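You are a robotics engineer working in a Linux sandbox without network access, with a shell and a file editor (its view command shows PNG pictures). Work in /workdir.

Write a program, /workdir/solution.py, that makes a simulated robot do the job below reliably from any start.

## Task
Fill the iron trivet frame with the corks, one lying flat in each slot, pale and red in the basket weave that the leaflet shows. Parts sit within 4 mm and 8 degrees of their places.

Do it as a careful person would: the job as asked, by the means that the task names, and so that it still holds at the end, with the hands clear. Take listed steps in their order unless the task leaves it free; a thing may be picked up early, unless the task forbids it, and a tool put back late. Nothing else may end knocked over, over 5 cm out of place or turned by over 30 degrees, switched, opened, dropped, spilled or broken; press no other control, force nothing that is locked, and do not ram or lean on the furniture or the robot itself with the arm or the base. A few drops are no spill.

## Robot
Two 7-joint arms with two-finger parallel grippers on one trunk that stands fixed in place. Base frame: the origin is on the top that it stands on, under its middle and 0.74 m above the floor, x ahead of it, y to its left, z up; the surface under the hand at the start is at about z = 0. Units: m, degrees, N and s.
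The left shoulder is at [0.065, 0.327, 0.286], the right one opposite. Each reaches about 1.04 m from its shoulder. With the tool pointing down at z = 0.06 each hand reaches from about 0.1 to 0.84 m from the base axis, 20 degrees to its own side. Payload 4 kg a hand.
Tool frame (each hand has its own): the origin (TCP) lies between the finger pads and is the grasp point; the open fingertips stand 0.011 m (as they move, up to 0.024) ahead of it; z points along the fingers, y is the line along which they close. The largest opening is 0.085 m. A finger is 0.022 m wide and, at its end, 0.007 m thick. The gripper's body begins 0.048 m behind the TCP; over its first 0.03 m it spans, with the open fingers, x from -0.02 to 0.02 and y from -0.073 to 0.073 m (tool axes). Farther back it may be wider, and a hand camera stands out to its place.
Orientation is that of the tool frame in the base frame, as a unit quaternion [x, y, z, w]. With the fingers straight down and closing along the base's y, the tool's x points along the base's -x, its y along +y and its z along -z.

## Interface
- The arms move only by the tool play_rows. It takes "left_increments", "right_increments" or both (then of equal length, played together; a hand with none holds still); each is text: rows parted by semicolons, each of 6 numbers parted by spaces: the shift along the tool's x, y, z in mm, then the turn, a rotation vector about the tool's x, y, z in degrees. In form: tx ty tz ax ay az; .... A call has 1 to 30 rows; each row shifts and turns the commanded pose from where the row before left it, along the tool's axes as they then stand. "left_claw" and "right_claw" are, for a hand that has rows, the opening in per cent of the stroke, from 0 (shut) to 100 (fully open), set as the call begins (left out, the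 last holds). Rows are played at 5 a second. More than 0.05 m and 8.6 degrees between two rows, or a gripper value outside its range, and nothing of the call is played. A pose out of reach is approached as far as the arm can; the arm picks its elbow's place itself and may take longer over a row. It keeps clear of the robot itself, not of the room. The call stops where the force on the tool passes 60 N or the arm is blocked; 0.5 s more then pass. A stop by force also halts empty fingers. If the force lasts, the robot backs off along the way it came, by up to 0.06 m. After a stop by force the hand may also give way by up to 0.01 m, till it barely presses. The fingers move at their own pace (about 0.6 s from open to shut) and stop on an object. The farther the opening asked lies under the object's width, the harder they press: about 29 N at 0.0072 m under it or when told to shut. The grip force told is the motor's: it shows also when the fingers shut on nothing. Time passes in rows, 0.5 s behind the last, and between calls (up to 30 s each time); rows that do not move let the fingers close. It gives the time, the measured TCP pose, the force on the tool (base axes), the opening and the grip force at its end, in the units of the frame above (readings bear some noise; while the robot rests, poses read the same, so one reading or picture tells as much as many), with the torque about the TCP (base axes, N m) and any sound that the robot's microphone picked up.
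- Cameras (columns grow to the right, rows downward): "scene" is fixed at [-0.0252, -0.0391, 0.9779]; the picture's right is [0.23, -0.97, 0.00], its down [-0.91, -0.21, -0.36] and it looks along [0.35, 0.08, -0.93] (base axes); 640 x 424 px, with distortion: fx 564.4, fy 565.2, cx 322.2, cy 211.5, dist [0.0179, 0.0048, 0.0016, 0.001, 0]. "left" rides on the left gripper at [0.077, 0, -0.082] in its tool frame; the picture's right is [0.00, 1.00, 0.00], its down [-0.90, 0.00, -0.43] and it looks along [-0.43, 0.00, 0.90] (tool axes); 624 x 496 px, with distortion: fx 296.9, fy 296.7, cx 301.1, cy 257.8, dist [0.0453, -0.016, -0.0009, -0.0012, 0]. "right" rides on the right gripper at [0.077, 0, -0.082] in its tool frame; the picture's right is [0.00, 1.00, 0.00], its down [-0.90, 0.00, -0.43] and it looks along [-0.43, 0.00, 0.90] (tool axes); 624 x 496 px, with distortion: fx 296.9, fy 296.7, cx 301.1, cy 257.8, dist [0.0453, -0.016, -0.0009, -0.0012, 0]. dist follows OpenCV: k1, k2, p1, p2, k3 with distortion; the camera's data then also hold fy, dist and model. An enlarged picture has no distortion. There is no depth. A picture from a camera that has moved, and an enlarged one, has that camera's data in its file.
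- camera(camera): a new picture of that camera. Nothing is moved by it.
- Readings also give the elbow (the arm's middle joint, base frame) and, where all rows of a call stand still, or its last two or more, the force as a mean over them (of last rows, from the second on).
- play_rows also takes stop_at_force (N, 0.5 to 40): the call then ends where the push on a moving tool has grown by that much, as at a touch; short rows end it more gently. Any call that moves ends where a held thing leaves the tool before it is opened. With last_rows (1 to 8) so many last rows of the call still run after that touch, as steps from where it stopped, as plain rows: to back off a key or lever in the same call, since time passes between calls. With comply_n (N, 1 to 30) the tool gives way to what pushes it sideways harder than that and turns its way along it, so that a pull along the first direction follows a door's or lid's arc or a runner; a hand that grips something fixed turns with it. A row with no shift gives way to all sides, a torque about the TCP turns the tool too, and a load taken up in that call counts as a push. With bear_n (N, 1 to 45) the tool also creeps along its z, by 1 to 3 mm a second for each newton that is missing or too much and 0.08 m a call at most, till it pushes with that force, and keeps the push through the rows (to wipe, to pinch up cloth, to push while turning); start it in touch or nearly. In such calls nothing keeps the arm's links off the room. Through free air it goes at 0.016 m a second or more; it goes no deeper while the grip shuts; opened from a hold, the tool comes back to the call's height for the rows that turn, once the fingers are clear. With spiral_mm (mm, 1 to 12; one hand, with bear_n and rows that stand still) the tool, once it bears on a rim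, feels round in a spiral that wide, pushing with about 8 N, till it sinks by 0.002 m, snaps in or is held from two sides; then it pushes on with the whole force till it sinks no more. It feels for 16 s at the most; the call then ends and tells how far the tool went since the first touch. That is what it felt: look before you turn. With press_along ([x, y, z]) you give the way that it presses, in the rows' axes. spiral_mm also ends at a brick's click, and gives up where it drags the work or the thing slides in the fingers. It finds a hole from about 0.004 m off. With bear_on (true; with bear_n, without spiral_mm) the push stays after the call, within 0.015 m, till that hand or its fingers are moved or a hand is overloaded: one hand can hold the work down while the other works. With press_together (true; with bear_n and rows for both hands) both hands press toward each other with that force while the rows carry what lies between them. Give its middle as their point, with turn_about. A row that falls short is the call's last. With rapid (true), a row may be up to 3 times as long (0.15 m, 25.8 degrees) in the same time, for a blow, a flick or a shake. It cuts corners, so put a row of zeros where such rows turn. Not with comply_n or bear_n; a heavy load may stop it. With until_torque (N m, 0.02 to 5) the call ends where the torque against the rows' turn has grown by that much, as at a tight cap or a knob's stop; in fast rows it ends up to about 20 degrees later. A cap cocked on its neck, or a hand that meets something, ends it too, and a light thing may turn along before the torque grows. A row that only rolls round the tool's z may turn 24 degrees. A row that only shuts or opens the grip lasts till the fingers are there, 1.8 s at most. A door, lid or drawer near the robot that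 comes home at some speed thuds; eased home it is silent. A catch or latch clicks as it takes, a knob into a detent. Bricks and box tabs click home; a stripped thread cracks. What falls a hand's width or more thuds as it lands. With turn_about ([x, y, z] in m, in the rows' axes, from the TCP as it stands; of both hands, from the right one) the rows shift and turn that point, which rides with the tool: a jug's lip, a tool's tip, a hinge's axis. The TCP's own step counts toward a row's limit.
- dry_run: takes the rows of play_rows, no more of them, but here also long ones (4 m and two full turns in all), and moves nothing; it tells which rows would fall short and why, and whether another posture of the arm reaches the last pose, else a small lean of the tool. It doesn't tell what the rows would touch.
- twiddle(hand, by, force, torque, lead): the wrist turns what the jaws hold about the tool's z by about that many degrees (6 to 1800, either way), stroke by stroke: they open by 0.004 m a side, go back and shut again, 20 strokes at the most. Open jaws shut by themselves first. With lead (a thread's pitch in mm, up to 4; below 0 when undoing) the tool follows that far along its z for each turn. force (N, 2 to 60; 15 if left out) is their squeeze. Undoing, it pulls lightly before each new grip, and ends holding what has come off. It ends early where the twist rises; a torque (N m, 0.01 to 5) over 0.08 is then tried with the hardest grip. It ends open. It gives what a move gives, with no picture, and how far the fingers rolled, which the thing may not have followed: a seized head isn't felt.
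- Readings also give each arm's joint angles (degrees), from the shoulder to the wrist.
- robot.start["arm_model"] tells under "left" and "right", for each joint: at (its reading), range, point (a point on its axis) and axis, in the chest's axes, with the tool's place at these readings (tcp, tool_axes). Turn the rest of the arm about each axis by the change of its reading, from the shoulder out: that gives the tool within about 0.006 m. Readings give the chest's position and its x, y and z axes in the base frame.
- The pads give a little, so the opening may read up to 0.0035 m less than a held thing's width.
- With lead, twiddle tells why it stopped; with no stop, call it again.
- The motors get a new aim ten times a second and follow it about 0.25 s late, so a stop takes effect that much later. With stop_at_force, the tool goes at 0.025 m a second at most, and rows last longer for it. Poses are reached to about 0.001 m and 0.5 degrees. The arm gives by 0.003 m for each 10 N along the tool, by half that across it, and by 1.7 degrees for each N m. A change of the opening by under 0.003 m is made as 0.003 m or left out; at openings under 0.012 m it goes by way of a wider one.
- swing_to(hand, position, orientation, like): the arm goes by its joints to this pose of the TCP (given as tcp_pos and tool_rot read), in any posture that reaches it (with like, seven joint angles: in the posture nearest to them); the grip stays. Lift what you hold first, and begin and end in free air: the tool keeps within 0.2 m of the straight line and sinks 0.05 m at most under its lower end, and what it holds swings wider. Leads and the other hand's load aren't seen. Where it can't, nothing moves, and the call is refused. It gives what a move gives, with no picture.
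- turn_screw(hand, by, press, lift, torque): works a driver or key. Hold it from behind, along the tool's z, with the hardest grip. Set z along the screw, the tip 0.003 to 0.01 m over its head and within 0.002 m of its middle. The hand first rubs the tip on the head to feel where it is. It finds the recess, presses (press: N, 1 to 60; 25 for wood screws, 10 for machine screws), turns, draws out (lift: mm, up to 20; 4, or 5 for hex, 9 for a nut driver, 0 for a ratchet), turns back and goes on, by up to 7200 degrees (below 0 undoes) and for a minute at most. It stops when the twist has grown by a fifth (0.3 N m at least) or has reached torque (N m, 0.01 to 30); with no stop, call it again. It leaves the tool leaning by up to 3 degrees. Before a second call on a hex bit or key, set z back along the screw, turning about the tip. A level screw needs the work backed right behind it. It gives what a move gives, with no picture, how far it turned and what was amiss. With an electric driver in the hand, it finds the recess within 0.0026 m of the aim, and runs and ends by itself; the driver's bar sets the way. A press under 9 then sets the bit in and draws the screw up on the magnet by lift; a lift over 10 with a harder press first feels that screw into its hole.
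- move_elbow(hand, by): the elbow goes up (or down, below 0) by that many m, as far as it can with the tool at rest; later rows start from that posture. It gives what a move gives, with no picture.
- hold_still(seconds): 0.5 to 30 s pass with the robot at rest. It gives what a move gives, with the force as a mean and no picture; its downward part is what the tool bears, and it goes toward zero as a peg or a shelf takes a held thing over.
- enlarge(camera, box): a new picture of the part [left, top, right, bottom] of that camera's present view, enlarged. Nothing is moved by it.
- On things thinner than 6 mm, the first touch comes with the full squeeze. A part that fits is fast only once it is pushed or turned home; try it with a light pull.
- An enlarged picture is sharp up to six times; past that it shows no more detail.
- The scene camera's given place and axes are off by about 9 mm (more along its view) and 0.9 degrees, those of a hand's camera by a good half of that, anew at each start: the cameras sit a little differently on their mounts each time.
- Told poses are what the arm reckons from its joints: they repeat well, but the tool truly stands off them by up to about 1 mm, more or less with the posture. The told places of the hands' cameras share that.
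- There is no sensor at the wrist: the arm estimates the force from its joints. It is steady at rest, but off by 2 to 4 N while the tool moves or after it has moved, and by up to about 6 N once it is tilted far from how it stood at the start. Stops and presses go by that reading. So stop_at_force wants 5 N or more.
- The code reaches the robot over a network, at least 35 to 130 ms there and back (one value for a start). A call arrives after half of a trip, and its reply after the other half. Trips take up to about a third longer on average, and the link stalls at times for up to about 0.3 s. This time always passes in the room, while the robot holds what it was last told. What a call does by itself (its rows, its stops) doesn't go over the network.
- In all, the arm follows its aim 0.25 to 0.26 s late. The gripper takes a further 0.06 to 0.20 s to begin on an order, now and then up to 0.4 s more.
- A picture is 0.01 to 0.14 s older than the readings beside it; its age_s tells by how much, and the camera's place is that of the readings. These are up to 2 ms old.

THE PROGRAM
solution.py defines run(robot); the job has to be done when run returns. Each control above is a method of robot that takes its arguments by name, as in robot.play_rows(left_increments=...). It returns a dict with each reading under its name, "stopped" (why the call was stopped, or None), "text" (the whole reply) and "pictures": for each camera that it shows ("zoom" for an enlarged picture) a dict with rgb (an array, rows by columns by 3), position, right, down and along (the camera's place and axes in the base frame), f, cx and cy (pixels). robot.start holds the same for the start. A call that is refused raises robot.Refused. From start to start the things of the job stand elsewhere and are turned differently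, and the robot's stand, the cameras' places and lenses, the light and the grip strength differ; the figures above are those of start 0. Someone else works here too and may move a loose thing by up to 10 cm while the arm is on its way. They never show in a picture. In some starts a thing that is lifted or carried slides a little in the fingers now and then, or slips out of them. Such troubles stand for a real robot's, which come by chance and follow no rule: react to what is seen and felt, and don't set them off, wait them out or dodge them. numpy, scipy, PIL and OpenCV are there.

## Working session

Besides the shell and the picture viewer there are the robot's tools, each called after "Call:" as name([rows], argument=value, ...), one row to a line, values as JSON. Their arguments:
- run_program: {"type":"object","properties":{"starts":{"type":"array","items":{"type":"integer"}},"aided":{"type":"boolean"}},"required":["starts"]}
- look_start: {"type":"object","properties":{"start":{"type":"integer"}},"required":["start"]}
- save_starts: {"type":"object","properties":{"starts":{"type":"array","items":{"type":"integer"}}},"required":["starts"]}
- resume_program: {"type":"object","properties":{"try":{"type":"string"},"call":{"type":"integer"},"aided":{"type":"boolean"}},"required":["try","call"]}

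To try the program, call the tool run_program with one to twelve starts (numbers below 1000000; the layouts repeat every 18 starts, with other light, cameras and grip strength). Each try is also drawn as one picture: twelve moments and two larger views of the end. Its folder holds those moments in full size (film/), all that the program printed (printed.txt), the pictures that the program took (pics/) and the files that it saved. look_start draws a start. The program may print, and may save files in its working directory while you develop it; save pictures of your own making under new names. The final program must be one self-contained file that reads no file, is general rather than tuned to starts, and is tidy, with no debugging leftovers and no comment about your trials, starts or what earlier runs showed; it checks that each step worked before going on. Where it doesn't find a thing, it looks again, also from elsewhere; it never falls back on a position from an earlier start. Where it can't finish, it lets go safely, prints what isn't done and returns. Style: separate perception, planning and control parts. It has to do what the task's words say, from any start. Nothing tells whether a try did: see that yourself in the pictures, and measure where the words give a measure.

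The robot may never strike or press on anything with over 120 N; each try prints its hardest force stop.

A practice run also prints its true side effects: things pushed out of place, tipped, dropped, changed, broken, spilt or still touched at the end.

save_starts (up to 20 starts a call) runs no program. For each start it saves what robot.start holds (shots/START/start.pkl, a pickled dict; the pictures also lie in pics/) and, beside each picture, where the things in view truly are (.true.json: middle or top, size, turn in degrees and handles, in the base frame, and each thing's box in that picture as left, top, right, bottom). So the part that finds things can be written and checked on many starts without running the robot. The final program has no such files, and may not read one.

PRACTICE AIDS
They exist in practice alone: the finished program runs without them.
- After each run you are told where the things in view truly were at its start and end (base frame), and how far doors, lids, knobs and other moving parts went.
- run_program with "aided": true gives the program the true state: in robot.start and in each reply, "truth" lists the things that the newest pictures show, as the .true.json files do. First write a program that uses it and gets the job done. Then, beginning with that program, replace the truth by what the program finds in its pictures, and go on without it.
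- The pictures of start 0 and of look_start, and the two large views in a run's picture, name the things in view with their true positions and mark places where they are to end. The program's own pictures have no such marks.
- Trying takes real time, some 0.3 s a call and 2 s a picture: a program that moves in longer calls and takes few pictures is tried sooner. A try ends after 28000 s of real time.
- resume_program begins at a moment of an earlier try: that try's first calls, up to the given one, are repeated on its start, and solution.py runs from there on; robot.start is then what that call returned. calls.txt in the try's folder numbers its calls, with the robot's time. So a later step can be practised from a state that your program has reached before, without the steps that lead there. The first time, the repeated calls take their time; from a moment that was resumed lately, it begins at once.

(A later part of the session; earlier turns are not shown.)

```bash
cd /workdir && wc -l src/*.py && cat src/p0_model.py src/p2_planning.py
```

```text
  302 src/p0_model.py
  635 src/p1_perception.py
  464 src/p2_planning.py
  581 src/p3_control.py
 1982 total
"""Fill the iron trivet frame with corks in the basket weave that the leaflet shows.

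Each cork is gripped by its flat ends, so that the jaws centre it lengthwise, where
the slots are tight. The hand cameras are first calibrated on the frame. Above the
slot, cork and frame are measured in one picture, and every step is checked.

Parts: the model of the things, perception, planning, control.
Lengths are in metres and angles in degrees, in the base frame unless noted.
"""
from collections import Counter
from contextlib import suppress
from dataclasses import dataclass, field, replace
from functools import partial
from itertools import cycle, islice, product

import cv2
import numpy as np
from scipy.ndimage import gaussian_filter1d
from scipy.optimize import least_squares
from scipy.spatial.transform import Rotation

# ======================================================================================
# Model: the things and the hand
# ======================================================================================

CORK_RADIUS = 0.011
CORK_HALF = 0.023
CORK_BEVEL = 0.0012
PAD_GIVE = 0.0006  # how much of each end a pad hides

FRAME_HALF = 0.084
FRAME_TOP = 0.019
FRAME_FEET = 0.006
CELL_PITCH = 0.052
SEAT_HEIGHT = 0.020  # of the axis of a cork that lies in a slot

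TRAY_HALF = 0.122
TRAY_FLOOR = 0.005
TRAY_RIM = 0.014

BOARD_WIDTH = 0.42  # the leaflet stands on a board that leans back
BOARD_TOP = 0.28
BOARD_LEAN = 26.0

# The leaflet's weave: three rows of three cells, two corks in each. Pale corks lie
# along the rows and red ones across them. The leaflet fills it row by row.
WEAVE = (("pale", "red", "pale"), ("red", "pale", "red"), ("pale", "red", "pale"))
SLOTS = [(row, cell, side) for row in range(3) for cell in range(3) for side in (-1, 1)]

STROKE = 0.085
PAD_THICKNESS = 0.0075
CAMERA_PLACE = np.array([0.077, 0.0, -0.082])  # in the tool frame
CAMERA_TILT = 25.5
UP = np.array([0.0, 0.0, 1.0])


def turn(axis, degrees):
    """Rotation matrix about the axis "x", "y" or "z"; degrees may be an array."""
    angle = np.radians(degrees)
    k = "xyz".index(axis)
    i, j = (k + 1) % 3, (k + 2) % 3
    matrix = np.zeros(np.shape(angle) + (3, 3))
    matrix[..., k, k] = 1.0
    matrix[..., i, i] = matrix[..., j, j] = np.cos(angle)
    matrix[..., j, i] = np.sin(angle)
    matrix[..., i, j] = -np.sin(angle)
    return matrix


def wrap(degrees, period=360.0):
    return (degrees + period / 2) % period - period / 2


def unit(vectors):
    return vectors / np.maximum(np.linalg.norm(vectors, axis=-1, keepdims=True), 1e-12)


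def heading(vector):
    return np.degrees(np.arctan2(vector[1], vector[0]))


def box_points(xs, ys, zs):
    return np.array([(x, y, z) for x in xs for y in ys for z in zs], float)


def fingertip_reach(opening):
    """How far the fingertips stand ahead of the TCP: they swing on parallel links."""
    link, spread = 0.0567, 0.0371 - (STROKE - opening) / 2
    return np.sqrt(link**2 - spread**2) - 0.0319


def slot_colour(slot):
    return WEAVE[slot[0]][slot[1]]


@dataclass
class Pose:
    position: np.ndarray
    axes: np.ndarray

    def to_base(self, points):
        return points @ self.axes.T + self.position

    def to_local(self, points):
        return (points - self.position) @ self.axes

    def carrying(self, other):
        """The pose in the base frame of one that is given in this frame."""
        return Pose(self.to_base(other.position), self.axes @ other.axes)

    def inverse(self):
        return Pose(-self.position @ self.axes, self.axes.T)

    def shifted(self, by):
        return Pose(self.position + by, self.axes)

    def gap_to(self, other):
        """The distance and the angle between two poses."""
        angle = Rotation.from_matrix(self.axes.T @ other.axes).magnitude()
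        return np.linalg.norm(self.position - other.position), np.degrees(angle)


@dataclass(eq=False)
class Cork:
    colour: str
    centre: np.ndarray
    yaw: float  # heading of its axis
    tilt: float = 0.0  # rise of its axis
    support: float = 0.0  # share of its outline that the pictures bear out
    failures: Counter = field(default_factory=Counter)  # of each way to grip it where it lies

    @classmethod
    def at(cls, colour, pose):
        axis = pose.axes[:, 0]
        return cls(colour, pose.position, heading(axis), np.degrees(np.arcsin(axis[2])))

    @property
    def pose(self):
        return Pose(self.centre, turn("z", self.yaw) @ turn("y", -self.tilt))

    @property
    def axis(self):
        return self.pose.axes[:, 0]

    @property
    def half_height(self):
        tilt = np.radians(self.tilt)
        return CORK_HALF * abs(np.sin(tilt)) + CORK_RADIUS * abs(np.cos(tilt))

    @property
    def stands(self):
        return abs(self.tilt) > 65

    def gap_to(self, other):
        """The distance between the middles and the angle between the axes."""
        angle = np.degrees(np.arccos(min(1.0, abs(self.axis @ other.axis))))
        return np.linalg.norm(self.centre - other.centre), angle

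    def is_near(self, other, distance, angle):
        apart, turned = self.gap_to(other)
        return self.colour == other.colour and apart < distance and turned < angle

    def overlaps(self, other):
        along = np.linspace(-0.013, 0.013, 7)[:, None]
        mine, theirs = self.centre + along * self.axis, other.centre + along * other.axis
        return np.linalg.norm(mine[:, None] - theirs, axis=-1).min() < 0.016

    def height_at(self, points, margin):
        """The height of its upper side, widened by margin, at points; 0 beside it."""
        along, across, _ = ((points - self.centre) @ turn("z", self.yaw)).T
        across = np.maximum(np.abs(across) - margin, 0.0)
        sine, cosine = np.sin(np.radians(self.tilt)), np.cos(np.radians(self.tilt))
        extent = CORK_HALF * abs(cosine) + CORK_RADIUS * abs(sine) + margin
        if self.stands:
            top = self.half_height
        else:
            top = np.clip(along / cosine, -CORK_HALF, CORK_HALF) * sine
            top += np.sqrt(np.maximum(CORK_RADIUS**2 - across**2, 0.0))
        over_it = (np.abs(along) < extent) & (across < CORK_RADIUS)
        return np.where(over_it, self.centre[2] + top, 0.0)


@dataclass
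class Square:
    """Something square that lies on the table: a tray or the frame."""

    x: float
    y: float
    yaw: float

    @property
    def pose(self):
        return Pose(np.array([self.x, self.y, 0.0]), turn("z", self.yaw))

    def reach_of(self, points):
        """Half the side of the smallest square about the middle that holds each point."""
        return np.abs(self.pose.to_local(points)[..., :2]).max(axis=-1)


class Frame(Square):
    """The trivet frame; its yaw is the heading of the rows."""

    def seat(self, slot):
        """The cork that belongs in a slot, lying in its place."""
        row, cell, side = slot
        pale = slot_colour(slot) == "pale"
        place = np.array([(cell - 1) * CELL_PITCH, (row - 1) * CELL_PITCH, SEAT_HEIGHT])
        place[1 if pale else 0] += side * CELL_PITCH / 4
        return Cork(slot_colour(slot), self.pose.to_base(place), self.yaw + (0 if pale else 90))

    def turned_toward(self, yaw):
        """The same frame, which looks alike from both ends, with its yaw nearest to yaw."""
        return Frame(self.x, self.y, yaw + wrap(self.yaw - yaw, 180))


@dataclass
class Board:
    """A leaning board. Its pose lies in the middle of its foot, with x pointing into it."""

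    foot: Pose
    half_width: float

    def distance(self, points):
        depth, along, height = np.moveaxis(self.foot.to_local(points), -1, 0)
        lean = np.radians(BOARD_LEAN)
        ahead = height * np.sin(lean) - depth * np.cos(lean)
        outside = np.stack([ahead, np.abs(along) - self.half_width, height - BOARD_TOP])
        return np.linalg.norm(np.maximum(outside, 0.0), axis=0)


@dataclass
class World:
    """What is known of the table."""

    frame: Frame = None
    trays: list = field(default_factory=list)
    boards: list = field(default_factory=list)
    loose: list = field(default_factory=list)  # corks that are neither seated nor held
    filled: set = field(default_factory=set)  # slots in which their cork is seen
    felt: set = field(default_factory=set)  # those of them in which it was felt to lie flat
    covered: set = field(default_factory=set)  # slots that are neither filled nor seen empty
    doubts: Counter = field(default_factory=Counter)  # failed checks of each slot, in a row

    def seated(self):
        return [self.frame.seat(slot) for slot in self.filled]

    def note_seated(self, slot):
        self.filled.add(slot)
        self.felt.add(slot)
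        self.covered.discard(slot)
        self.doubts[slot] = 0
        self.loose = [cork for cork in self.loose if not cork.overlaps(self.frame.seat(slot))]

    def slot_of(self, cork):
        """The slot in which a cork lies as it should, or None."""
        return next((s for s in SLOTS if cork.is_near(self.frame.seat(s), 0.0035, 8)), None)

    def is_print(self, eye, point):
        """Whether what seems to lie at a point is really a picture on a board before it."""
        sight = np.linspace(point, eye, 60)
        return any(board.distance(sight).min() == 0 for board in self.boards)

    def add_board(self, new):
        """Note a board; of two sightings of the same one, the more definite is kept."""
        for i, old in enumerate(self.boards):
            depth, along, _ = old.foot.to_local(new.foot.position)
            if abs(depth) < 0.04 and abs(along) < BOARD_WIDTH * 0.8:
                self.boards[i] = min(old, new, key=lambda board: board.half_width)
                return
        self.boards.append(new)

    def is_on_frame(self, cork):
        return self.frame is not None and self.frame.reach_of(cork.centre) < FRAME_HALF + 0.005

    def is_on_tray(self, cork):
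        return any(tray.reach_of(cork.centre) < TRAY_HALF for tray in self.trays)

    def lies_flat(self, cork):
        low = cork.centre[2] < TRAY_FLOOR + CORK_RADIUS + 0.004
        return low and abs(cork.tilt) < 7 and not self.is_on_frame(cork)

    def ground(self, points, without=None):
        """The height of whatever is under each point, apart from the cork without."""
        height = np.where(self.frame.reach_of(points) < FRAME_HALF + 0.001, FRAME_TOP, 0.0)
        for tray in self.trays:
            inward = TRAY_HALF - tray.reach_of(points)
            level = np.where(inward < 0.008, TRAY_RIM, TRAY_FLOOR)
            height = np.maximum(height, np.where(inward > -0.002, level, 0.0))
        for cork in self.loose + self.seated():
            if cork is not without and np.linalg.norm(cork.centre - points.mean(axis=0)) < 0.12:
                height = np.maximum(height, cork.height_at(points, 0.001))
        return height

    def take_in(self, found, in_sight):
        """Let newly found corks stand for the known ones that were in sight."""
        for new, old in product(found, self.loose):
            if new.is_near(old, 0.006, 10):
                new.failures = old.failures
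        unseen = [c for c in self.loose if c not in in_sight]
        self.loose = found + [c for c in unseen if not any(c.overlaps(new) for new in found)]


# ======================================================================================
# Planning
# ======================================================================================

SIDE = {"left": 1, "right": -1}
LEFT_SHOULDER = np.array([0.06, 0.33, 0.2858])
UPPER_ARM, FOREARM, WRIST_TO_TCP = 0.4208, 0.3143, 0.3095
JOINT_LIMITS = np.array([175, 126, 175, 145, 175, 117, 175.0])
ELBOW_SWIVELS = np.arange(-40, 41, 10.0)
LEAST_WRIST_BEND = 12.0  # nearer to straight, the wrist may flip over
ELBOW_CLEARANCE = 0.12  # from the trunk's axis
WRIST_CLEARANCE = 0.16  # from the other shoulder, as seen from above
COLUMN_RADIUS = 0.066  # of the column under each shoulder, with a margin
FINGERS_DOWN = np.diag([-1.0, 1.0, -1.0])

# Balls that enclose the hand, its camera and the wrist: x, y, z in the tool frame, radius.
HAND_BALLS = np.array(
    [(0, y, 0.006, 0.018) for y in (-0.03, 0.03)]
    + [(0, y, -0.058, 0.026) for y in (-0.048, 0.048)]
    + [(0, 0, z, 0.05) for z in (-0.11, -0.16, -0.21, -0.26, -0.31)]
    + [(0.08, 0, -0.095, 0.036)]
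)
BOARD_MARGIN = 0.008
SWING_FLOOR = 0.055  # no part of the hand goes lower than this while the arm swings
HOVER = 0.07
LEAST_DROP = 0.007  # a cork is let go this far over its seat, where the slot is still roomy
CHANGE_OF_ARMS = 4.0  # in units of posture cost
MOST_DOUBTS = 2  # after so many failed checks of a slot, its cork is taken out again


# ---- the arms ------------------------------------------------------------------------


def shoulder_of(hand):
    return LEFT_SHOULDER * (1, SIDE[hand], 1)


def tool_pose(hand, joints):
    q = joints * np.array([-SIDE[hand], 1, SIDE[hand], 1, SIDE[hand], 1, SIDE[hand]])
    upper = turn("z", q[0]) @ turn("y", q[1]) @ turn("z", q[2])
    fore = upper @ turn("y", q[3])
    tool = fore @ turn("z", q[4]) @ turn("y", q[5]) @ turn("z", q[6] + 180)
    arm = UPPER_ARM * upper[:, 2] + FOREARM * fore[:, 2] + WRIST_TO_TCP * tool[:, 2]
    return Pose(shoulder_of(hand) + arm, tool)


def zyz_angles(matrices):
    first = np.arctan2(matrices[:, 1, 2], matrices[:, 0, 2])
    last = np.arctan2(matrices[:, 2, 1], -matrices[:, 2, 0])
    return np.degrees([first, np.arccos(np.clip(matrices[:, 2, 2], -1, 1)), last]).T


def posture(hand, pose):
    """The cost and joint angles of the easiest elbow-up posture; inf if out of reach."""
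    origin, wrist_point = shoulder_of(hand), pose.position - WRIST_TO_TCP * pose.axes[:, 2]
    reach = wrist_point - origin
    span, line = np.linalg.norm(reach), unit(reach)
    along = (UPPER_ARM**2 - FOREARM**2 + span**2) / (2 * span)
    if along >= UPPER_ARM or np.hypot(*(wrist_point - origin * (1, -1, 1))[:2]) < WRIST_CLEARANCE:
        return np.inf, None
    above, swivel = unit(UP - line * line[2]), np.radians(ELBOW_SWIVELS)[:, None]
    outward = np.cos(swivel) * above + np.sin(swivel) * np.cross(line, above)
    elbow = along * line + np.sqrt(UPPER_ARM**2 - along**2) * outward
    upper, fore = unit(elbow), unit(reach - elbow)
    hinge = unit(np.cross(upper, fore))
    upper_axes, fore_axes = (np.stack([np.cross(hinge, z), hinge, z], -1) for z in (upper, fore))

    shoulder = zyz_angles(upper_axes)
    leans_back = np.abs(shoulder[:, 2:]) > 90
    shoulder = np.where(leans_back, shoulder * (1, -1, 1) + (180, 0, 180), shoulder)
    bend = np.degrees(np.arccos((upper * fore).sum(axis=1)))
    wrist = zyz_angles(fore_axes.transpose(0, 2, 1) @ pose.axes @ turn("z", 180))
    side = SIDE[hand]
    joints = wrap(np.c_[shoulder * (-side, 1, side), bend, wrist * (side, 1, side)])

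    margins = np.delete(JOINT_LIMITS - np.abs(joints), 3, axis=1)
< truncated lines 385-427 >
....1 * SIDE[hand], 0.36]), FINGERS_DOWN)
    rises = sorted(product((0, 0.08, 0.16, 0.25), repeat=2), key=sum)
    for middle, (first, last) in product(([], [hub]), rises):
        way = [here.shifted(first * UP)] * (first > 0) + middle
        way += [goal.shifted(last * UP)] * (last > 0) + [goal]
        costs, postures = zip(*(posture(hand, pose) for pose in way))
        if np.isfinite(costs).all():
            legs = zip((joints,) + postures, postures)
            passed = (tool_pose(hand, q) for a, b in legs for q in np.linspace(a, b, 25)[2:])
            if all(clears_boards(world, p) and lowest_point(p) > floor for p in passed):
                yield list(zip(way, postures))


def unflipping_route(hand, joints):
    """Poses with joint angles that take a flipped wrist back, by way of a straight one."""
    roll, spin = np.sign(joints[[4, 6]] + 0.01) * (160, 90)
    flipped = np.array([45, 0, 0, 120, roll, -LEAST_WRIST_BEND, spin])
    usual = np.r_[flipped[:4], wrap(roll + 180), LEAST_WRIST_BEND, -spin]
    return [(tool_pose(hand, angles), angles) for angles in (flipped, usual)]


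def rows_through(start, way, step, turn_step):
    """Increments along the tool's axes that lead through poses, in straight lines."""
    rows = []
    for goal in way:
        distance, angle = start.gap_to(goal)
        count = int(np.ceil(max(1, distance / step, angle / turn_step)))
        shift = (goal.position - start.position) / count * 1000
        twist = Rotation.from_matrix(start.axes.T @ goal.axes).as_rotvec(degrees=True) / count
        for k in range(count):
            axes = start.axes @ Rotation.from_rotvec(k * twist, degrees=True).as_matrix()
            rows.append(" ".join(f"{value:.3f}" for value in np.r_[shift @ axes, twist]))
        start = goal
    return rows


# ---- where to look from --------------------------------------------------------------


def look_pose(spot, yaw, distance, lean=15.0):
    """A pose from which a spot shows a little above the picture's middle, clear of the fingers."""
    axes = turn("z", yaw) @ FINGERS_DOWN @ turn("y", lean)
    sight = axes @ turn("y", -15.0) @ UP
    return Pose(np.array([spot[0], spot[1], 0.0]) - distance * sight - axes @ CAMERA_PLACE, axes)


def easiest(world, hand, choices):
    """Of (extra cost, poses) choices, the cheapest with its cost; no poses if none is in reach."""
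    rated = [
        (extra + sum(pose_cost(world, hand, pose)[0] for pose in poses) / len(poses), poses)
        for extra, poses in choices
    ]
    return min([(np.inf, [])] + rated, key=lambda choice: choice[0])


def overview_choices(spot, distance):
    return [(abs(yaw) / 15, [look_pose(spot, yaw, distance)]) for yaw in range(-90, 91, 15)]


def stereo_choices(spot, wanted_yaw):
    """Sets of poses at the corners of a triangle over a spot."""
    corners = np.array([(-0.01, 0.055, 0), (0.075, 0, 0), (-0.01, -0.055, 0)])
    choices = []
    for yaw in range(-135, 136, 15):
        poses = [look_pose(spot, yaw, 0.3).shifted(c) for c in corners @ turn("z", yaw).T]
        choices.append((abs(yaw - wanted_yaw) / 30, poses))
    return choices


def calibration_choices(frame):
    """Sets of poses that show the frame from different sides, heights and slants."""
    shots = ((0, 0.28, 15, 0.1), (0, 0.28, 15, -0.1), (45, 0.36, 22, 0), (90, 0.24, 0, 0))
    choices = []
    for first, way in product(range(-90, 91, 30), (1, -1)):
        poses = []
        for yaw, distance, lean, aside in shots:
            pose = look_pose((frame.x, frame.y), first + way * yaw, distance, lean)
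            poses.append(pose.shifted(aside * pose.axes[:, 1]))
        choices.append((abs(first + way * 45) / 90, poses))
    return choices


def search_spots(world):
    """Spots to look at for missing corks, the likeliest first."""
    grid = product((0.16, 0.36), world.frame.y + np.arange(-0.5, 0.51, 0.2))
    nearest_first = sorted(grid, key=lambda spot: abs(spot[1] - world.frame.y))
    return [(tray.x, tray.y) for tray in world.trays] + nearest_first


# ---- grips ---------------------------------------------------------------------------


@dataclass(frozen=True)
class Hold:
    """A way to hold a cork."""

    width: float
    openings: tuple  # to come down with, the roomiest first
    depths: tuple  # how far the fingertips pass the cork's middle, the best first
    turns: tuple  # of the hand against the cork
    leans: tuple = (-20, -10, 0, 10, 20, 30, 38, 45)  # of the hand about the line of its jaws
    shifts: tuple = (0.0,)  # of the cork across the pads, the best first
    cost: float = 0.0


BY_ENDS = Hold(
    width=2 * CORK_HALF,
    openings=(0.059, 0.053),
    depths=(0.002, 0.0, -0.002, -0.004),
    turns=(90, -90),
    shifts=(0.0, -0.004, 0.004, -0.008, 0.008),
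)
BY_SIDES = Hold(
    width=2 * CORK_RADIUS,
    openings=(0.036, 0.029),
    depths=(0.005, 0.002),
    turns=(0, 180),
    shifts=(0.0, -0.013, 0.013, -0.02, 0.02),
    cost=12.0,
)
BY_TOP = Hold(
    width=2 * CORK_RADIUS,
    openings=(0.04, 0.03),
    depths=(-0.006, -0.012),
    turns=(0, 90, 180, -90),
    leans=(-20, -10),
)
PLACE_LEANS = (-10, 0, 10, 20, 30, 40)
RELEASE_GAP = 0.0058  # how far the jaws open to let go
FEELING_OPENING = 0.032  # the fingertips are then over both ends of a cork
NUDGING_OPENINGS = np.arange(0.081, 0.038, -0.0035)


@dataclass
class Grip:
    hand: str
    cork: Cork
    hold: Hold
    turned: float
    pose: Pose
    opening: float
    cost: float

    @property
    def kind(self):
        """What tells this grip from others that are worth a try when it has failed."""
        return self.hand, self.hold, self.turned


@dataclass
class Load:
    """A cork in the jaws, with its pose in the tool frame."""

    colour: str
    hold: Hold
    pose: Pose

    def seen_from(self, tool):
        return Cork.at(self.colour, tool.carrying(self.pose))

    def level_attitudes(self):
        """The turns and leans of the hand at which the cork is level, or most nearly so."""
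        if self.hold is BY_ENDS:
            return product(BY_ENDS.turns, PLACE_LEANS)
        x, _, z = self.pose.axes[:, 0]
        level = wrap(np.degrees(np.arctan2(z, x)) - 45, 180) + 45
        nearest = sorted(BY_SIDES.leans, key=lambda lean: abs(lean - level))
        return product(BY_SIDES.turns, nearest[:2])


def usual_load(colour):
    middle = np.array([0, 0, fingertip_reach(BY_ENDS.width) - BY_ENDS.depths[0]])
    return Load(colour, BY_ENDS, Pose(middle, turn("z", 90)))


def hand_at(cork, turned, lean, offset):
    """The pose at which the cork's middle has the given offset in the tool frame."""
    basis = turn("z", cork.yaw) if cork.stands else cork.pose.axes
    axes = basis @ turn("z", turned) @ FINGERS_DOWN @ turn("y", lean)
    return Pose(cork.centre - axes @ offset, axes)


def finger_clearance(world, pose, width, opening, without=None):
    """How far the fingers stay above things while they move between width and opening."""
    edges, outer = np.linspace(-0.011, 0.011, 5), opening / 2 + PAD_THICKNESS
    tip = fingertip_reach(width)
    finger = np.r_[
        box_points(edges, np.linspace(width / 2 + 0.002, outer, 5), (tip, tip - 0.012)),
        box_points(edges, (outer + 0.007,), (tip - 0.025,)),
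        box_points(edges * 1.6, (outer + 0.012, outer + 0.024), (tip - 0.048,)),
    ]
    points = pose.to_base(np.r_[finger, finger * (1, -1, 1)])
    return (points[:, 2] - world.ground(points, without)).min()


def lean_cost(lean):
    return abs(lean) * (0.06 if lean < 0 else 0.03)


def best_grip(world, hand, joints, cork):
    """The cheapest grip on a cork that leaves room for the fingers, or None."""
    grips = []
    for hold in (BY_TOP,) if cork.stands else (BY_ENDS, BY_SIDES):
        tip = fingertip_reach(hold.width)
        for turned, lean in product(hold.turns, hold.leans):
            cost, q = approach_cost(world, hand, hand_at(cork, turned, lean, (0, 0, tip)))
            if not np.isfinite(cost):
                continue
            cost += hold.cost + lean_cost(lean) + np.abs(q - joints).max() / 200
            cost += 8 * (cork.support < 0.85 and not world.is_on_tray(cork))
            for shift, depth, opening in product(hold.shifts, hold.depths, hold.openings):
                pose = hand_at(cork, turned, lean, (shift, 0, tip - depth))
                if finger_clearance(world, pose, hold.width, opening, cork) > 0.001:
                    cramped = 500 * (hold.depths[0] - depth) + 200 * (hold.openings[0] - opening)
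                    cramped += 400 * abs(shift)
                    grip = Grip(hand, cork, hold, turned, pose, opening, cost + cramped)
                    grip.cost += 4 * cork.failures[grip.kind]
                    grips.append(grip)
                    break
        if grips and not cork.failures:
            break
    return min(grips, key=lambda grip: grip.cost, default=None)


def place_poses(world, hand, target, load, joints=None):
    """Poses that hold a load at a target, the easiest first, coming from some joint angles."""
    rated = []
    for turned, lean in load.level_attitudes():
        pose = hand_at(target, turned, lean, load.pose.position)
        cost, q = approach_cost(world, hand, pose)
        if np.isfinite(cost):
            travel = 0.0 if joints is None else np.abs(q - joints).max() / 200
            rated.append((cost + 3 * lean_cost(lean) + travel, pose))
    return [pose for _, pose in sorted(rated, key=lambda option: option[0])]


def release_pose(world, aim, cork, seat):
    """The aim, corrected so that the held cork is right over its seat, and as low as can be."""
    twist = turn("z", wrap(seat.yaw - cork.yaw, 180))
    seated = Pose(seat.centre + twist @ (aim.position - cork.centre), twist @ aim.axes)
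    spare = finger_clearance(world, seated, BY_ENDS.width, BY_ENDS.width + RELEASE_GAP)
    return seated.shifted(max(LEAST_DROP, 0.0008 - spare) * UP)


def feeling_pose(axes, seat):
    """The pose at which the fingertips' lowest edge stops just short of a seated cork."""
    low_side = np.clip(-0.04 * axes[2, 0], -0.011, 0.011)
    edge = np.array([low_side, 0.0, fingertip_reach(FEELING_OPENING)])
    overhang = 0.011 * abs(axes[2, 0]) + low_side * axes[2, 0]
    return Pose(seat.centre + (CORK_RADIUS + 0.002 + overhang) * UP - axes @ edge, axes)


def carry_height(world, cork):
    """The height at which the middle of a carried cork passes over everything."""
    tops = [other.centre[2] + other.half_height for other in world.loose]
    return max(tops + [SEAT_HEIGHT + CORK_RADIUS]) + cork.half_height + 0.014


def level_ways(world, hand, start, goal, offset):
    """Ways that take the held point in a straight line while the hand turns either way round."""
    ends = start.to_base(offset), goal.to_base(offset)
    nearer = wrap(heading(goal.axes[:, 1]) - heading(start.axes[:, 1]))
    for swivel in (nearer, nearer - np.copysign(360, nearer)):
        rest = Rotation.from_matrix(start.axes.T @ turn("z", -swivel) @ goal.axes)
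        way = []
        for share in np.linspace(0, 1, 9)[1:]:
            tipped = start.axes @ Rotation.from_rotvec(share * rest.as_rotvec()).as_matrix()
            axes = turn("z", share * swivel) @ tipped
            way.append(Pose(ends[0] + share * (ends[1] - ends[0]) - axes @ offset, axes))
        costs, postures = zip(*(pose_cost(world, hand, pose) for pose in way))
        if np.isfinite(costs).all() and np.abs(np.diff(postures, axis=0)).max() < 100:
            yield way


def resting_places(world, hand, joints, load):
    """Free places on the trays from which a load is easily taken up again, the nearest first."""
    cork = load.seen_from(tool_pose(hand, joints))
    grid = box_points(*[(-0.065, 0, 0.065)] * 2, [TRAY_FLOOR + CORK_RADIUS])
    spots = [spot for tray in world.trays for spot in tray.pose.to_base(grid)]
    free = [s for s in spots if all(np.linalg.norm(s - c.centre) > 0.058 for c in world.loose)]
    for spot in sorted(free, key=lambda spot: np.linalg.norm(spot - cork.centre)):
        for turned in (0, 90, 45, -45):
            place = Cork(cork.colour, spot, cork.yaw + turned, support=1.0)
            grip = best_grip(world, hand, joints, place)
            if grip and grip.cost < 6 and place_poses(world, hand, place, load):
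                yield place
                break


# ---- what to do next -----------------------------------------------------------------


def caught_slot(world, cork):
    """The slot in which a cork lies with one end up on the wall, if it is one of its colour."""
    for slot in set(SLOTS) - world.filled:
        seat = world.frame.seat(slot)
        along, across, above = seat.pose.to_local(cork.centre)
        if abs(along) < 0.014 and abs(across) < 0.005 and above < 0.01:
            if cork.is_near(seat, 0.02, 28):
                return slot
    return None


def doubtful_slots(world):
    """Slots that have yet to be felt, leaving out those where a stray cork is in the way."""
    caught = {cork: caught_slot(world, cork) for cork in filter(world.is_on_frame, world.loose)}
    strays = [cork for cork, slot in caught.items() if slot is None]
    slots = (world.filled - world.felt) | world.covered | set(filter(None, caught.values()))
    return [
        slot
        for slot in sorted(slots, key=lambda slot: (world.doubts[slot], slot))
        if world.doubts[slot] < MOST_DOUBTS
        and all(cork.gap_to(world.frame.seat(slot))[0] > 0.065 for cork in strays)
    ]


def feeling_choices(seat):
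    """Poses over a seat from which its cork can be felt."""
    choices = []
    for turned, lean in product(BY_ENDS.turns, PLACE_LEANS):
        pose = feeling_pose(hand_at(seat, turned, lean, np.zeros(3)).axes, seat)
        choices.append((3 * lean_cost(lean), [pose.shifted(HOVER * UP), pose]))
    return choices


def next_transfer(world, postures, working_hand):
    """The next grip and the slot that the cork goes to, or None.

    Corks that lie astray on the frame come first. Otherwise the slots are taken in the
    leaflet's order, each with the cork that is easiest to fetch.
    """
    strays = sorted(filter(world.is_on_frame, world.loose), key=lambda cork: -cork.support)
    free = [slot for slot in SLOTS if slot not in world.filled | world.covered]
    tries = [([cork], slot) for cork in strays for slot in free + sorted(world.covered)]
    for corks, slot in tries + [(world.loose, slot) for slot in free]:
        seat, grips = world.frame.seat(slot), []
        fitting = [cork for cork in corks if cork.colour == seat.colour]
        for hand, joints in postures.items():
            if fitting and place_poses(world, hand, seat, usual_load(seat.colour)):
                grips += filter(None, (best_grip(world, hand, joints, c) for c in fitting))
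        if grips:
            grips.sort(key=lambda grip: grip.cost + CHANGE_OF_ARMS * (grip.hand != working_hand))
            return grips[0], slot
    return None
```

```bash
cd /workdir && cat src/p3_control.py
```

```text
# ======================================================================================
# Control
# ======================================================================================

TOUCH_FORCE = 10.0
SQUEEZE = 0.0085  # how far under a cork's width the jaws are told to close
HIGH = 0.38  # a height of the TCP that is clear of everything on the table
OVERVIEW_DISTANCE = 0.48
OVERVIEW_SPOTS = [(0.29, -0.05), (0.29, 0.3), (0.24, 0.1), (0.29, 0.75), (0.29, -0.4)]
PARKING_SPOT = np.array([0.29, 0.58])  # of the left hand; the right one parks opposite
MOST_STEPS = 160


class Setback(Exception):
    """A step did not work. The job goes on from what can then be seen."""


class Arm:
    """One arm with its gripper and camera. A move that does not work raises Setback."""

    def __init__(self, robot, hand, world):
        self.robot, self.hand, self.world = robot, hand, world
        self.reply = robot.start
        self.aim = self.pose  # as commanded: rows count from here
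        self.mount = None
        self.table_tone = None
        self.load = None

    def reading(self, name):
        return self.reply[f"{self.hand}_{name}"]

    @property
    def pose(self):
        axes = Rotation.from_quat(self.reading("tool_rot")).as_matrix()
        return Pose(np.array(self.reading("tcp_pos")), axes)

    @property
    def joints(self):
        return np.array(self.reading("joint angles"))

    def holds(self, hold):
        return abs(self.reading("width") - hold.width) < 0.004

    def _call(self, control, **arguments):
        try:
            self.reply = control(**arguments)
        except self.robot.Refused as refusal:
            raise Setback(f"refused: {refusal}") from None
        if self.reply["stopped"]:
            self.aim = self.pose
            raise Setback(f"the {self.hand} arm stopped: {self.reply['stopped']}")

    def _check_arrival(self, goal):
        distance, angle = self.pose.gap_to(goal)
        arrived = distance < 0.005 and angle < 3
        self.aim = goal if arrived else self.pose
        if not arrived:
            raise Setback(f"the {self.hand} arm fell short of its goal")
        if self.load and not self.holds(self.load.hold):
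            raise Setback("the cork slipped out of the fingers")

    def move(self, *way, step=0.04, opening=None, guarded=False):
        """Go through poses in straight lines; a guarded move ends at a touch."""
        rows = rows_through(self.aim, way, step, 8.0) + ["0 0 0 0 0 0"]
        options = {"stop_at_force": TOUCH_FORCE} if guarded else {}
        if opening is not None:
            options[f"{self.hand}_claw"] = 100 * opening / STROKE
        for first in range(0, len(rows), 30):
            options[f"{self.hand}_increments"] = ";".join(rows[first : first + 30])
            self._call(self.robot.play_rows, **options)
        self._check_arrival(way[-1])

    def set_opening(self, opening):
        self.move(self.aim, opening=opening)

    def rise_to(self, height):
        """Go straight up to a height, or as far toward it as the arm can."""
        if self.aim.position[2] < height - 0.002:
            with suppress(Setback):
                self.move(self.aim.shifted((height - self.aim.position[2]) * UP))

    def lower_to(self, goal):
        """Move over a pose and come down on it, feeling the way where things may be touched."""
        height = max(self.aim.position[2] - goal.position[2], 0.0)
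        if height > 0.04:
            self.move(goal.shifted(height * UP), goal.shifted(0.035 * UP))
            self.move(goal, step=0.005, guarded=True)
        else:
            self.move(goal.shifted(height * UP), goal, step=0.005, guarded=True)

    def comes_down_to(self, goal, opening):
        """Whether the empty fingers, at an opening, get down to a pose without a touch."""
        self.move(goal.shifted(max(0.016, self.aim.position[2] - goal.position[2]) * UP))
        self.set_opening(opening)
        with suppress(Setback):
            self.lower_to(goal)
            return self.pose.position[2] < goal.position[2] + 0.0025
        return False

    def let_go(self):
        width, self.load = self.load.hold.width, None
        self.set_opening(width + RELEASE_GAP)

    def can_follow(self, way):
        rows = ";".join(rows_through(self.aim, way, 0.15, 50.0))
        with suppress(self.robot.Refused):
            reply = self.robot.dry_run(**{f"{self.hand}_increments": rows})
            return "every row is in reach" in reply["text"]
        return False

    def travel(self, goal):
        """Swing through free air to a pose, in the posture that suits it."""
        if self.joints[5] < 0:
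            self.rise_to(HIGH)
            for pose, joints in unflipping_route(self.hand, self.joints):
                self._swing(pose, joints)
        for least_height in (0.0, HIGH):
            self.rise_to(least_height)
            for route in islice(swing_routes(self.world, self.hand, self.joints, goal), 5):
                before = self.reply
                try:
                    for pose, joints in route:
                        self._swing(pose, joints)
                    return
                except Setback:
                    if self.reply is not before:
                        raise
        raise Setback(f"no clear way for the {self.hand} arm")

    def _swing(self, pose, joints):
        self._call(
            self.robot.swing_to,
            hand=self.hand,
            position=pose.position.tolist(),
            orientation=Rotation.from_matrix(pose.axes).as_quat().tolist(),
            like=joints.tolist(),
        )
        self._check_arrival(pose)

    def look(self):
        picture = self.robot.camera(camera=self.hand)["pictures"][self.hand]
        return View(picture, self.reading("width"), self.mount, self.table_tone)

    def look_from(self, pose):
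        if pose is not self.aim:
            self.travel(pose)
        self.set_opening(STROKE)
        return self.look()


class Team:
    """Both arms. They take turns, and the idle one waits high up on its own side."""

    def __init__(self, robot, world):
        self.world = world
        self.arms = {hand: Arm(robot, hand, world) for hand in SIDE}
        self.working = self.arms["right"]
        self.parked = set()

    def park(self, arm):
        if arm.hand not in self.parked:
            spot = PARKING_SPOT * (1, SIDE[arm.hand])
            _, (pose,) = easiest(self.world, arm.hand, overview_choices(spot, OVERVIEW_DISTANCE))
            arm.travel(pose)
            self.parked.add(arm.hand)

    def use(self, hand):
        for arm in self.arms.values():
            if arm.hand != hand:
                self.park(arm)
        self.parked.discard(hand)
        self.working = self.arms[hand]
        return self.working

    def use_for(self, choices):
        """Set the arm to work that best reaches one of some sets of poses; gives that set."""
        options = []
        for hand in self.arms:
            cost, poses = easiest(self.world, hand, choices)
            options.append((cost + CHANGE_OF_ARMS * (hand != self.working.hand), hand, poses))
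        _, hand, poses = min(options, key=lambda option: option[0])
        if poses:
            self.use(hand)
        return poses


class Observer:
    """Takes the cameras to where something has to be seen, and keeps the world up to date."""

    def __init__(self, team, world):
        self.team, self.world = team, world
        self.yaws = cycle((0, 60, -60))  # a second look at something comes from another side

    def survey(self):
        """Find the frame, the trays, the boards and the corks from high up."""
        for arm in self.team.arms.values():
            arm.rise_to(HIGH)
        self.team.use("right")
        self._note_overview(self.team.arms["left"].look_from(self.team.arms["left"].aim))
        for view in self._overviews(OVERVIEW_SPOTS):
            self._note_overview(view)
            if self.world.frame is not None and len(self.world.trays) >= 2:
                break
        if self.world.frame is None:
            raise Setback("the frame is not in sight")
        for view in self._overviews([(0.42, self.world.frame.y + by) for by in (0.25, 0, -0.3)]):
            self._note_overview(view)

    def calibrate(self, arm):
        """Find out, once for each arm, how its camera sits and how it sees the table."""
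        if arm.mount is not None:
            return
        _, poses = easiest(self.world, arm.hand, calibration_choices(self.world.frame))
        if not poses:
            raise Setback(f"the {arm.hand} camera cannot be brought over the frame")
        views = [arm.look_from(pose) for pose in poses]
        result = calibrate_mount(views, self.world.frame)
        if result is None:
            self._find_frame_again()
            raise Setback("the views of the frame do not agree")
        arm.mount, self.world.frame = result
        arm.table_tone = np.mean([view.table_tone for view in views], axis=0)

    def locate_frame(self, view):
        """Measure the frame in a view, and search the view if it is not where it was."""
        frame = fit_frame(view, self.world.frame, (0.006, 0.003, 0.001))
        if frame is None:
            found = find_frame(view)
            frame = found and fit_frame(view, found)
        return self._note_frame(view, frame)

    def inspect_frame(self):
        """See from three places how each slot is, and which corks lie on and around the frame."""
        world, before = self.world, self.world.frame
        views = self._stereo_views((before.x, before.y))
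        if not views or not all([self.locate_frame(view) for view in views]):
            self._find_frame_again()
            raise Setback("the frame is not where it was")
        frame = world.frame
        if np.hypot(frame.x - before.x, frame.y - before.y) > 0.03:
            raise Setback("the frame has been moved")
        trusted = [slot for slot in SLOTS if world.doubts[slot] < MOST_DOUBTS]
        world.filled = {slot for slot in trusted if is_seated(views, frame, slot)}
        world.loose = [cork for cork in world.loose if not world.is_on_frame(cork)]
        empty = {slot for slot in SLOTS if all(is_empty(view, frame, slot) for view in views)}
        world.covered = set(SLOTS) - world.filled - empty
        if len(world.filled) < len(SLOTS):
            self._note_corks_in_depth(views, (frame.x, frame.y))
        world.felt &= world.filled

    def examine(self, spot):
        """See from three places which corks lie around a spot."""
        views = self._stereo_views(spot)
        if views:
            self._note_trays(views[0])
            self._note_corks_in_depth(views, spot)

    def look_again(self, arm, cork):
        """The cork below the hand as it lies now, or None if it is not there."""
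        world, view = self.world, arm.look()
        if world.lies_flat(cork):
            self._note_lying_corks(view, area_around(cork.centre, 0.14))
            near = [c for c in world.loose if c is not cork and c.is_near(cork, 0.03, 90)]
            again = min(near, key=lambda c: c.gap_to(cork)[0], default=None)
        else:
            again = refit_cork(view, cork)
            world.take_in([again] if again else [], [cork])
        world.loose = [known for known in world.loose if known is not cork]
        return again

    def measure_load(self, arm):
        """A view past the held cork, after seeing how it sits in the fingers."""
        view = arm.look()
        if arm.load.hold is BY_ENDS:
            cork = find_held_cork(view, arm.load.seen_from(view.tool))
            if cork is not None:
                arm.load.pose = view.tool.inverse().carrying(cork.pose)
        for cork in [arm.load.seen_from(view.tool)] + self.world.seated():
            view.hide_cork(cork)
        return view

    def _overviews(self, spots):
        for spot in spots:
            for pose in self.team.use_for(overview_choices(spot, OVERVIEW_DISTANCE)):
                yield self.team.working.look_from(pose)

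    def _stereo_views(self, spot):
        poses = self.team.use_for(stereo_choices(spot, next(self.yaws)))
        if poses:
            self.calibrate(self.team.working)
        return [self.team.working.look_from(pose) for pose in poses]

    def _find_frame_again(self):
        for view in self._overviews([(0.29, self.world.frame.y)] + OVERVIEW_SPOTS):
            if self._note_frame(view, find_frame(view)):
                return
        raise Setback("the frame is not in sight")

    def _note_overview(self, view):
        for board in find_boards(view):
            self.world.add_board(board)
        self._note_frame(view, find_frame(view))
        self._note_trays(view)
        self._note_lying_corks(view, WORK_AREA)

    def _note_frame(self, view, frame):
        world = self.world
        if frame is None or world.is_print(view.camera.position, frame.pose.position):
            return False
        world.frame = frame.turned_toward(world.frame.yaw if world.frame else 45.0)
        return True

    def _note_trays(self, view):
        for new in find_trays(view):
            others = [t for t in self.world.trays if np.hypot(t.x - new.x, t.y - new.y) > 0.2]
            self.world.trays = others + [new]

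    def _note_lying_corks(self, view, area):
        world = self.world
        raised = [cork for cork in world.loose if not world.lies_flat(cork)]
        expected = [c for c in world.loose if c not in raised and is_in_sight(c, [view], area)]
        found = [
            cork
            for cork in find_lying_corks(view, area, expected)
            if not world.is_on_frame(cork)
            and not world.is_print(view.camera.position, cork.centre)
            and not any(cork.overlaps(other) for other in raised)
        ]
        world.take_in(found, expected)

    def _note_corks_in_depth(self, views, spot):
        world, area = self.world, area_around(spot, 0.2)
        guesses = [cork for slot in world.covered for cork in standing_guesses(world.frame, slot)]
        found = []
        for cork in find_corks_in_depth(views, area, world.seated(), guesses):
            slot = world.slot_of(cork)
            if slot is not None:
                world.filled.add(slot)
                world.covered.discard(slot)
            elif not world.is_print(views[0].camera.position, cork.centre):
                found.append(cork)
        world.take_in(found, [cork for cork in world.loose if is_in_sight(cork, views, area)])


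class Job:
    """Fills the frame in checked steps, and takes stock after each one that did not work."""

    def __init__(self, robot):
        self.world = World()
        self.team = Team(robot, self.world)
        self.observer = Observer(self.team, self.world)
        self.frame_in_doubt = False
        self.spot_in_doubt = None
        self.spots_searched = 0

    def run(self):
        for _ in range(MOST_STEPS):
            try:
                if not self.step():
                    break
            except Setback as setback:
                print(f"Setback: {setback}.")
                self.frame_in_doubt = True
                self.free_hand(self.team.working)
        for arm in self.team.arms.values():
            with suppress(Setback):
                self.team.park(arm)
        self.report()

    def step(self):
        """Do the next useful thing; False when there is none left."""
        if self.world.frame is None:
            self.observer.survey()
        elif self.spot_in_doubt is not None:
            spot, self.spot_in_doubt = self.spot_in_doubt, None
            self.observer.examine(spot)
        elif self.frame_in_doubt:
            self.observer.inspect_frame()
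            self.frame_in_doubt = False
        elif len(self.world.felt) < len(SLOTS):
            return self.check_doubtful_slot() or self.transfer_cork() or self.search()
        else:
            return False
        return True

    def report(self):
        missing = [slot for slot in SLOTS if slot not in self.world.felt]
        if self.world.frame is None:
            print("Not done: the trivet frame was not found.")
        elif missing:
            for row, cell, _ in missing:
                where = f"row {row + 1}, cell {cell + 1}"
                print(f"Not done: a {WEAVE[row][cell]} cork lying flat in {where}.")
        elif self.frame_in_doubt:
            print("Not done: the last look over the filled frame.")
        else:
            print("Done: a cork lies flat in each slot.")

    def search(self):
        """Look at one more spot for missing corks; False when all have been looked at."""
        spots = search_spots(self.world)
        if self.spots_searched >= len(spots):
            return False
        self.spots_searched += 1
        self.frame_in_doubt = bool(self.world.covered) and self.spots_searched <= 2
        self.observer.examine(spots[self.spots_searched - 1])
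        return True

    def transfer_cork(self):
        """Fetch a cork and seat it; one whose ends are blocked is first laid on a tray."""
        postures = {hand: arm.joints for hand, arm in self.team.arms.items()}
        plan = next_transfer(self.world, postures, self.team.working.hand)
        if plan is None:
            return False
        grip, slot = plan
        arm = self.team.use(grip.hand)
        self.observer.calibrate(arm)
        self.pick(arm, grip)
        self.spots_searched = 0
        if self.world.covered:
            self.frame_in_doubt = True
        if arm.load.hold is BY_ENDS:
            self.seat(arm, slot)
        else:
            self.free_hand(arm)
        return True

    def pick(self, arm, grip):
        try:
            for _ in range(3):
                arm.travel(grip.pose.shifted(HOVER * UP))
                arm.set_opening(grip.opening)
                cork = self.observer.look_again(arm, grip.cork)
                if cork is None:
                    raise Setback("the cork is not where it was seen")
                new = best_grip(self.world, arm.hand, arm.joints, cork)
                if new is None:
                    raise Setback("there is no room to grip the cork")
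                (distance, angle), grip = grip.pose.gap_to(new.pose), new
                if distance < 0.025 and angle < 20:
                    return self.close_on(arm, grip)
            raise Setback("the cork does not lie still")
        except Setback:
            grip.cork.failures[grip.kind] += 1
            if not self.world.is_on_frame(grip.cork):
                self.spot_in_doubt = grip.cork.centre[:2]
            raise

    def close_on(self, arm, grip):
        if abs(arm.reading("width") - grip.opening) > 0.002:
            arm.set_opening(grip.opening)
        arm.lower_to(grip.pose)
        arm.set_opening(grip.hold.width - SQUEEZE)
        if not arm.holds(grip.hold):
            arm.set_opening(grip.opening)
            raise Setback("the jaws did not close on the cork")
        self.world.loose.remove(grip.cork)
        arm.load = Load(grip.cork.colour, grip.hold, grip.pose.inverse().carrying(grip.cork.pose))

    def carry(self, arm, target):
        """Take the held cork over a target, low and level if the arm can do that."""
        world, cork = self.world, arm.load.seen_from(arm.aim)
        height, offset = carry_height(world, cork), arm.load.pose.position
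        arm.move(arm.aim.shifted((height - cork.centre[2]) * UP), step=0.02)
        lift = (height - target.centre[2]) * UP
        poses = place_poses(world, arm.hand, target, arm.load, arm.joints)
        if not poses:
            raise Setback("the place for the cork is out of reach")
        for pose in poses[:6]:
            for way in level_ways(world, arm.hand, arm.aim, pose.shifted(lift), offset):
                if arm.can_follow(way + [pose]):
                    return arm.move(*way, step=0.03)
        arm.move(arm.aim.shifted(0.04 * UP))
        arm.travel(poses[0].shifted(lift + 0.04 * UP))
        arm.move(poses[0].shifted(lift))

    def seat(self, arm, slot):
        """Lower the held cork into a slot in two stages, each after a look, and check it."""
        view, frame = self.bring_over(arm, slot)
        for stage, spare in enumerate((0.007, 0.0)):
            if stage > 0:
                view = self.observer.measure_load(arm)
                frame = fit_frame(view, frame, ways=())
            if frame is None:
                raise Setback("the frame is not where it was")
            if not is_empty(view, frame, slot):
                raise Setback("the slot is not free")
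            cork = arm.load.seen_from(view.tool)
            release = release_pose(self.world, arm.aim, cork, frame.seat(slot))
            arm.lower_to(release.shifted(spare * UP))
        arm.let_go()
        self.world.doubts[slot] = 0
        self.settle(arm, frame, slot)

    def bring_over(self, arm, slot):
        """Carry the cork over a slot; gives the view from there and the frame as it shows."""
        world = self.world
        self.carry(arm, world.frame.seat(slot))
        view = self.observer.measure_load(arm)
        frame = fit_frame(view, world.frame, ways=(0,) if slot_colour(slot) == "pale" else (1,))
        if frame is not None and frame.pose.gap_to(world.frame.pose)[0] < 0.003:
            return view, frame
        arm.move(arm.aim.shifted(0.09 * UP))
        if not self.observer.locate_frame(self.observer.measure_load(arm)):
            raise Setback("the frame is not where it was")
        self.carry(arm, world.frame.seat(slot))
        view = self.observer.measure_load(arm)
        return view, fit_frame(view, world.frame, ways=())

    def settle(self, arm, frame, slot):
        """Feel that a cork lies flat and see that it is in place.

        One that has an end up on the wall is nudged in: the jaws close slowly over the
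        slot, so low that only a raised end is in their way.
        """
        world, pose = self.world, feeling_pose(arm.aim.axes, frame.seat(slot))
        world.doubts[slot] += 1
        nudges = 0
        while not arm.comes_down_to(pose, FEELING_OPENING):
            if nudges == 2 or not arm.comes_down_to(pose, NUDGING_OPENINGS[0]):
                raise Setback("the cork does not lie flat in its slot")
            for opening in NUDGING_OPENINGS[1:]:
                arm.set_opening(opening)
            arm.set_opening(2 * CORK_HALF)
            nudges += 1
        arm.move(pose.shifted(HOVER * UP), opening=BY_ENDS.openings[0])
        view = arm.look()
        if not is_seated([view], fit_frame(view, frame, ways=()) or frame, slot):
            raise Setback("the cork is not seen in its slot")
        world.note_seated(slot)
        self.frame_in_doubt |= len(world.felt) == len(SLOTS)

    def check_doubtful_slot(self):
        """Go to a slot whose cork has not been felt to lie flat; False if there is none."""
        world = self.world
        for slot in doubtful_slots(world):
            poses = self.team.use_for(feeling_choices(world.frame.seat(slot)))
            if not poses:
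                continue
            arm = self.team.working
            self.observer.calibrate(arm)
            view = arm.look_from(poses[0])
            frame = fit_frame(view, world.frame, ways=())
            if frame is None:
                world.doubts[slot] += 1
                raise Setback("the frame is not where it was")
            if is_empty(view, frame, slot):
                world.filled.discard(slot)
                world.covered.discard(slot)
                world.loose = [cork for cork in world.loose if caught_slot(world, cork) != slot]
            else:
                self.settle(arm, frame, slot)
            return True
        return False

    def free_hand(self, arm):
        """Lay down what the hand still holds, on a tray if it can, and rise clear."""
        if arm.load is not None:
            for stage in (self.carry_to_tray, self.lower_to_rest):
                with suppress(Setback):
                    if arm.holds(arm.load.hold):
                        stage(arm)
            self.spot_in_doubt = arm.pose.position[:2]
            with suppress(Setback):
                arm.let_go()
        arm.rise_to(0.14)

    def carry_to_tray(self, arm):
        for place in islice(resting_places(self.world, arm.hand, arm.joints, arm.load), 4):
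            self.carry(arm, place)
            if is_bare_tray(self.observer.measure_load(arm), place):
                return

    def lower_to_rest(self, arm):
        cork = arm.load.seen_from(arm.aim)
        gap = cork.centre[2] - cork.half_height - self.world.ground(cork.centre[None])[0]
        arm.lower_to(arm.aim.shifted((0.001 - gap) * UP))


def run(robot):
    Job(robot).run()
```

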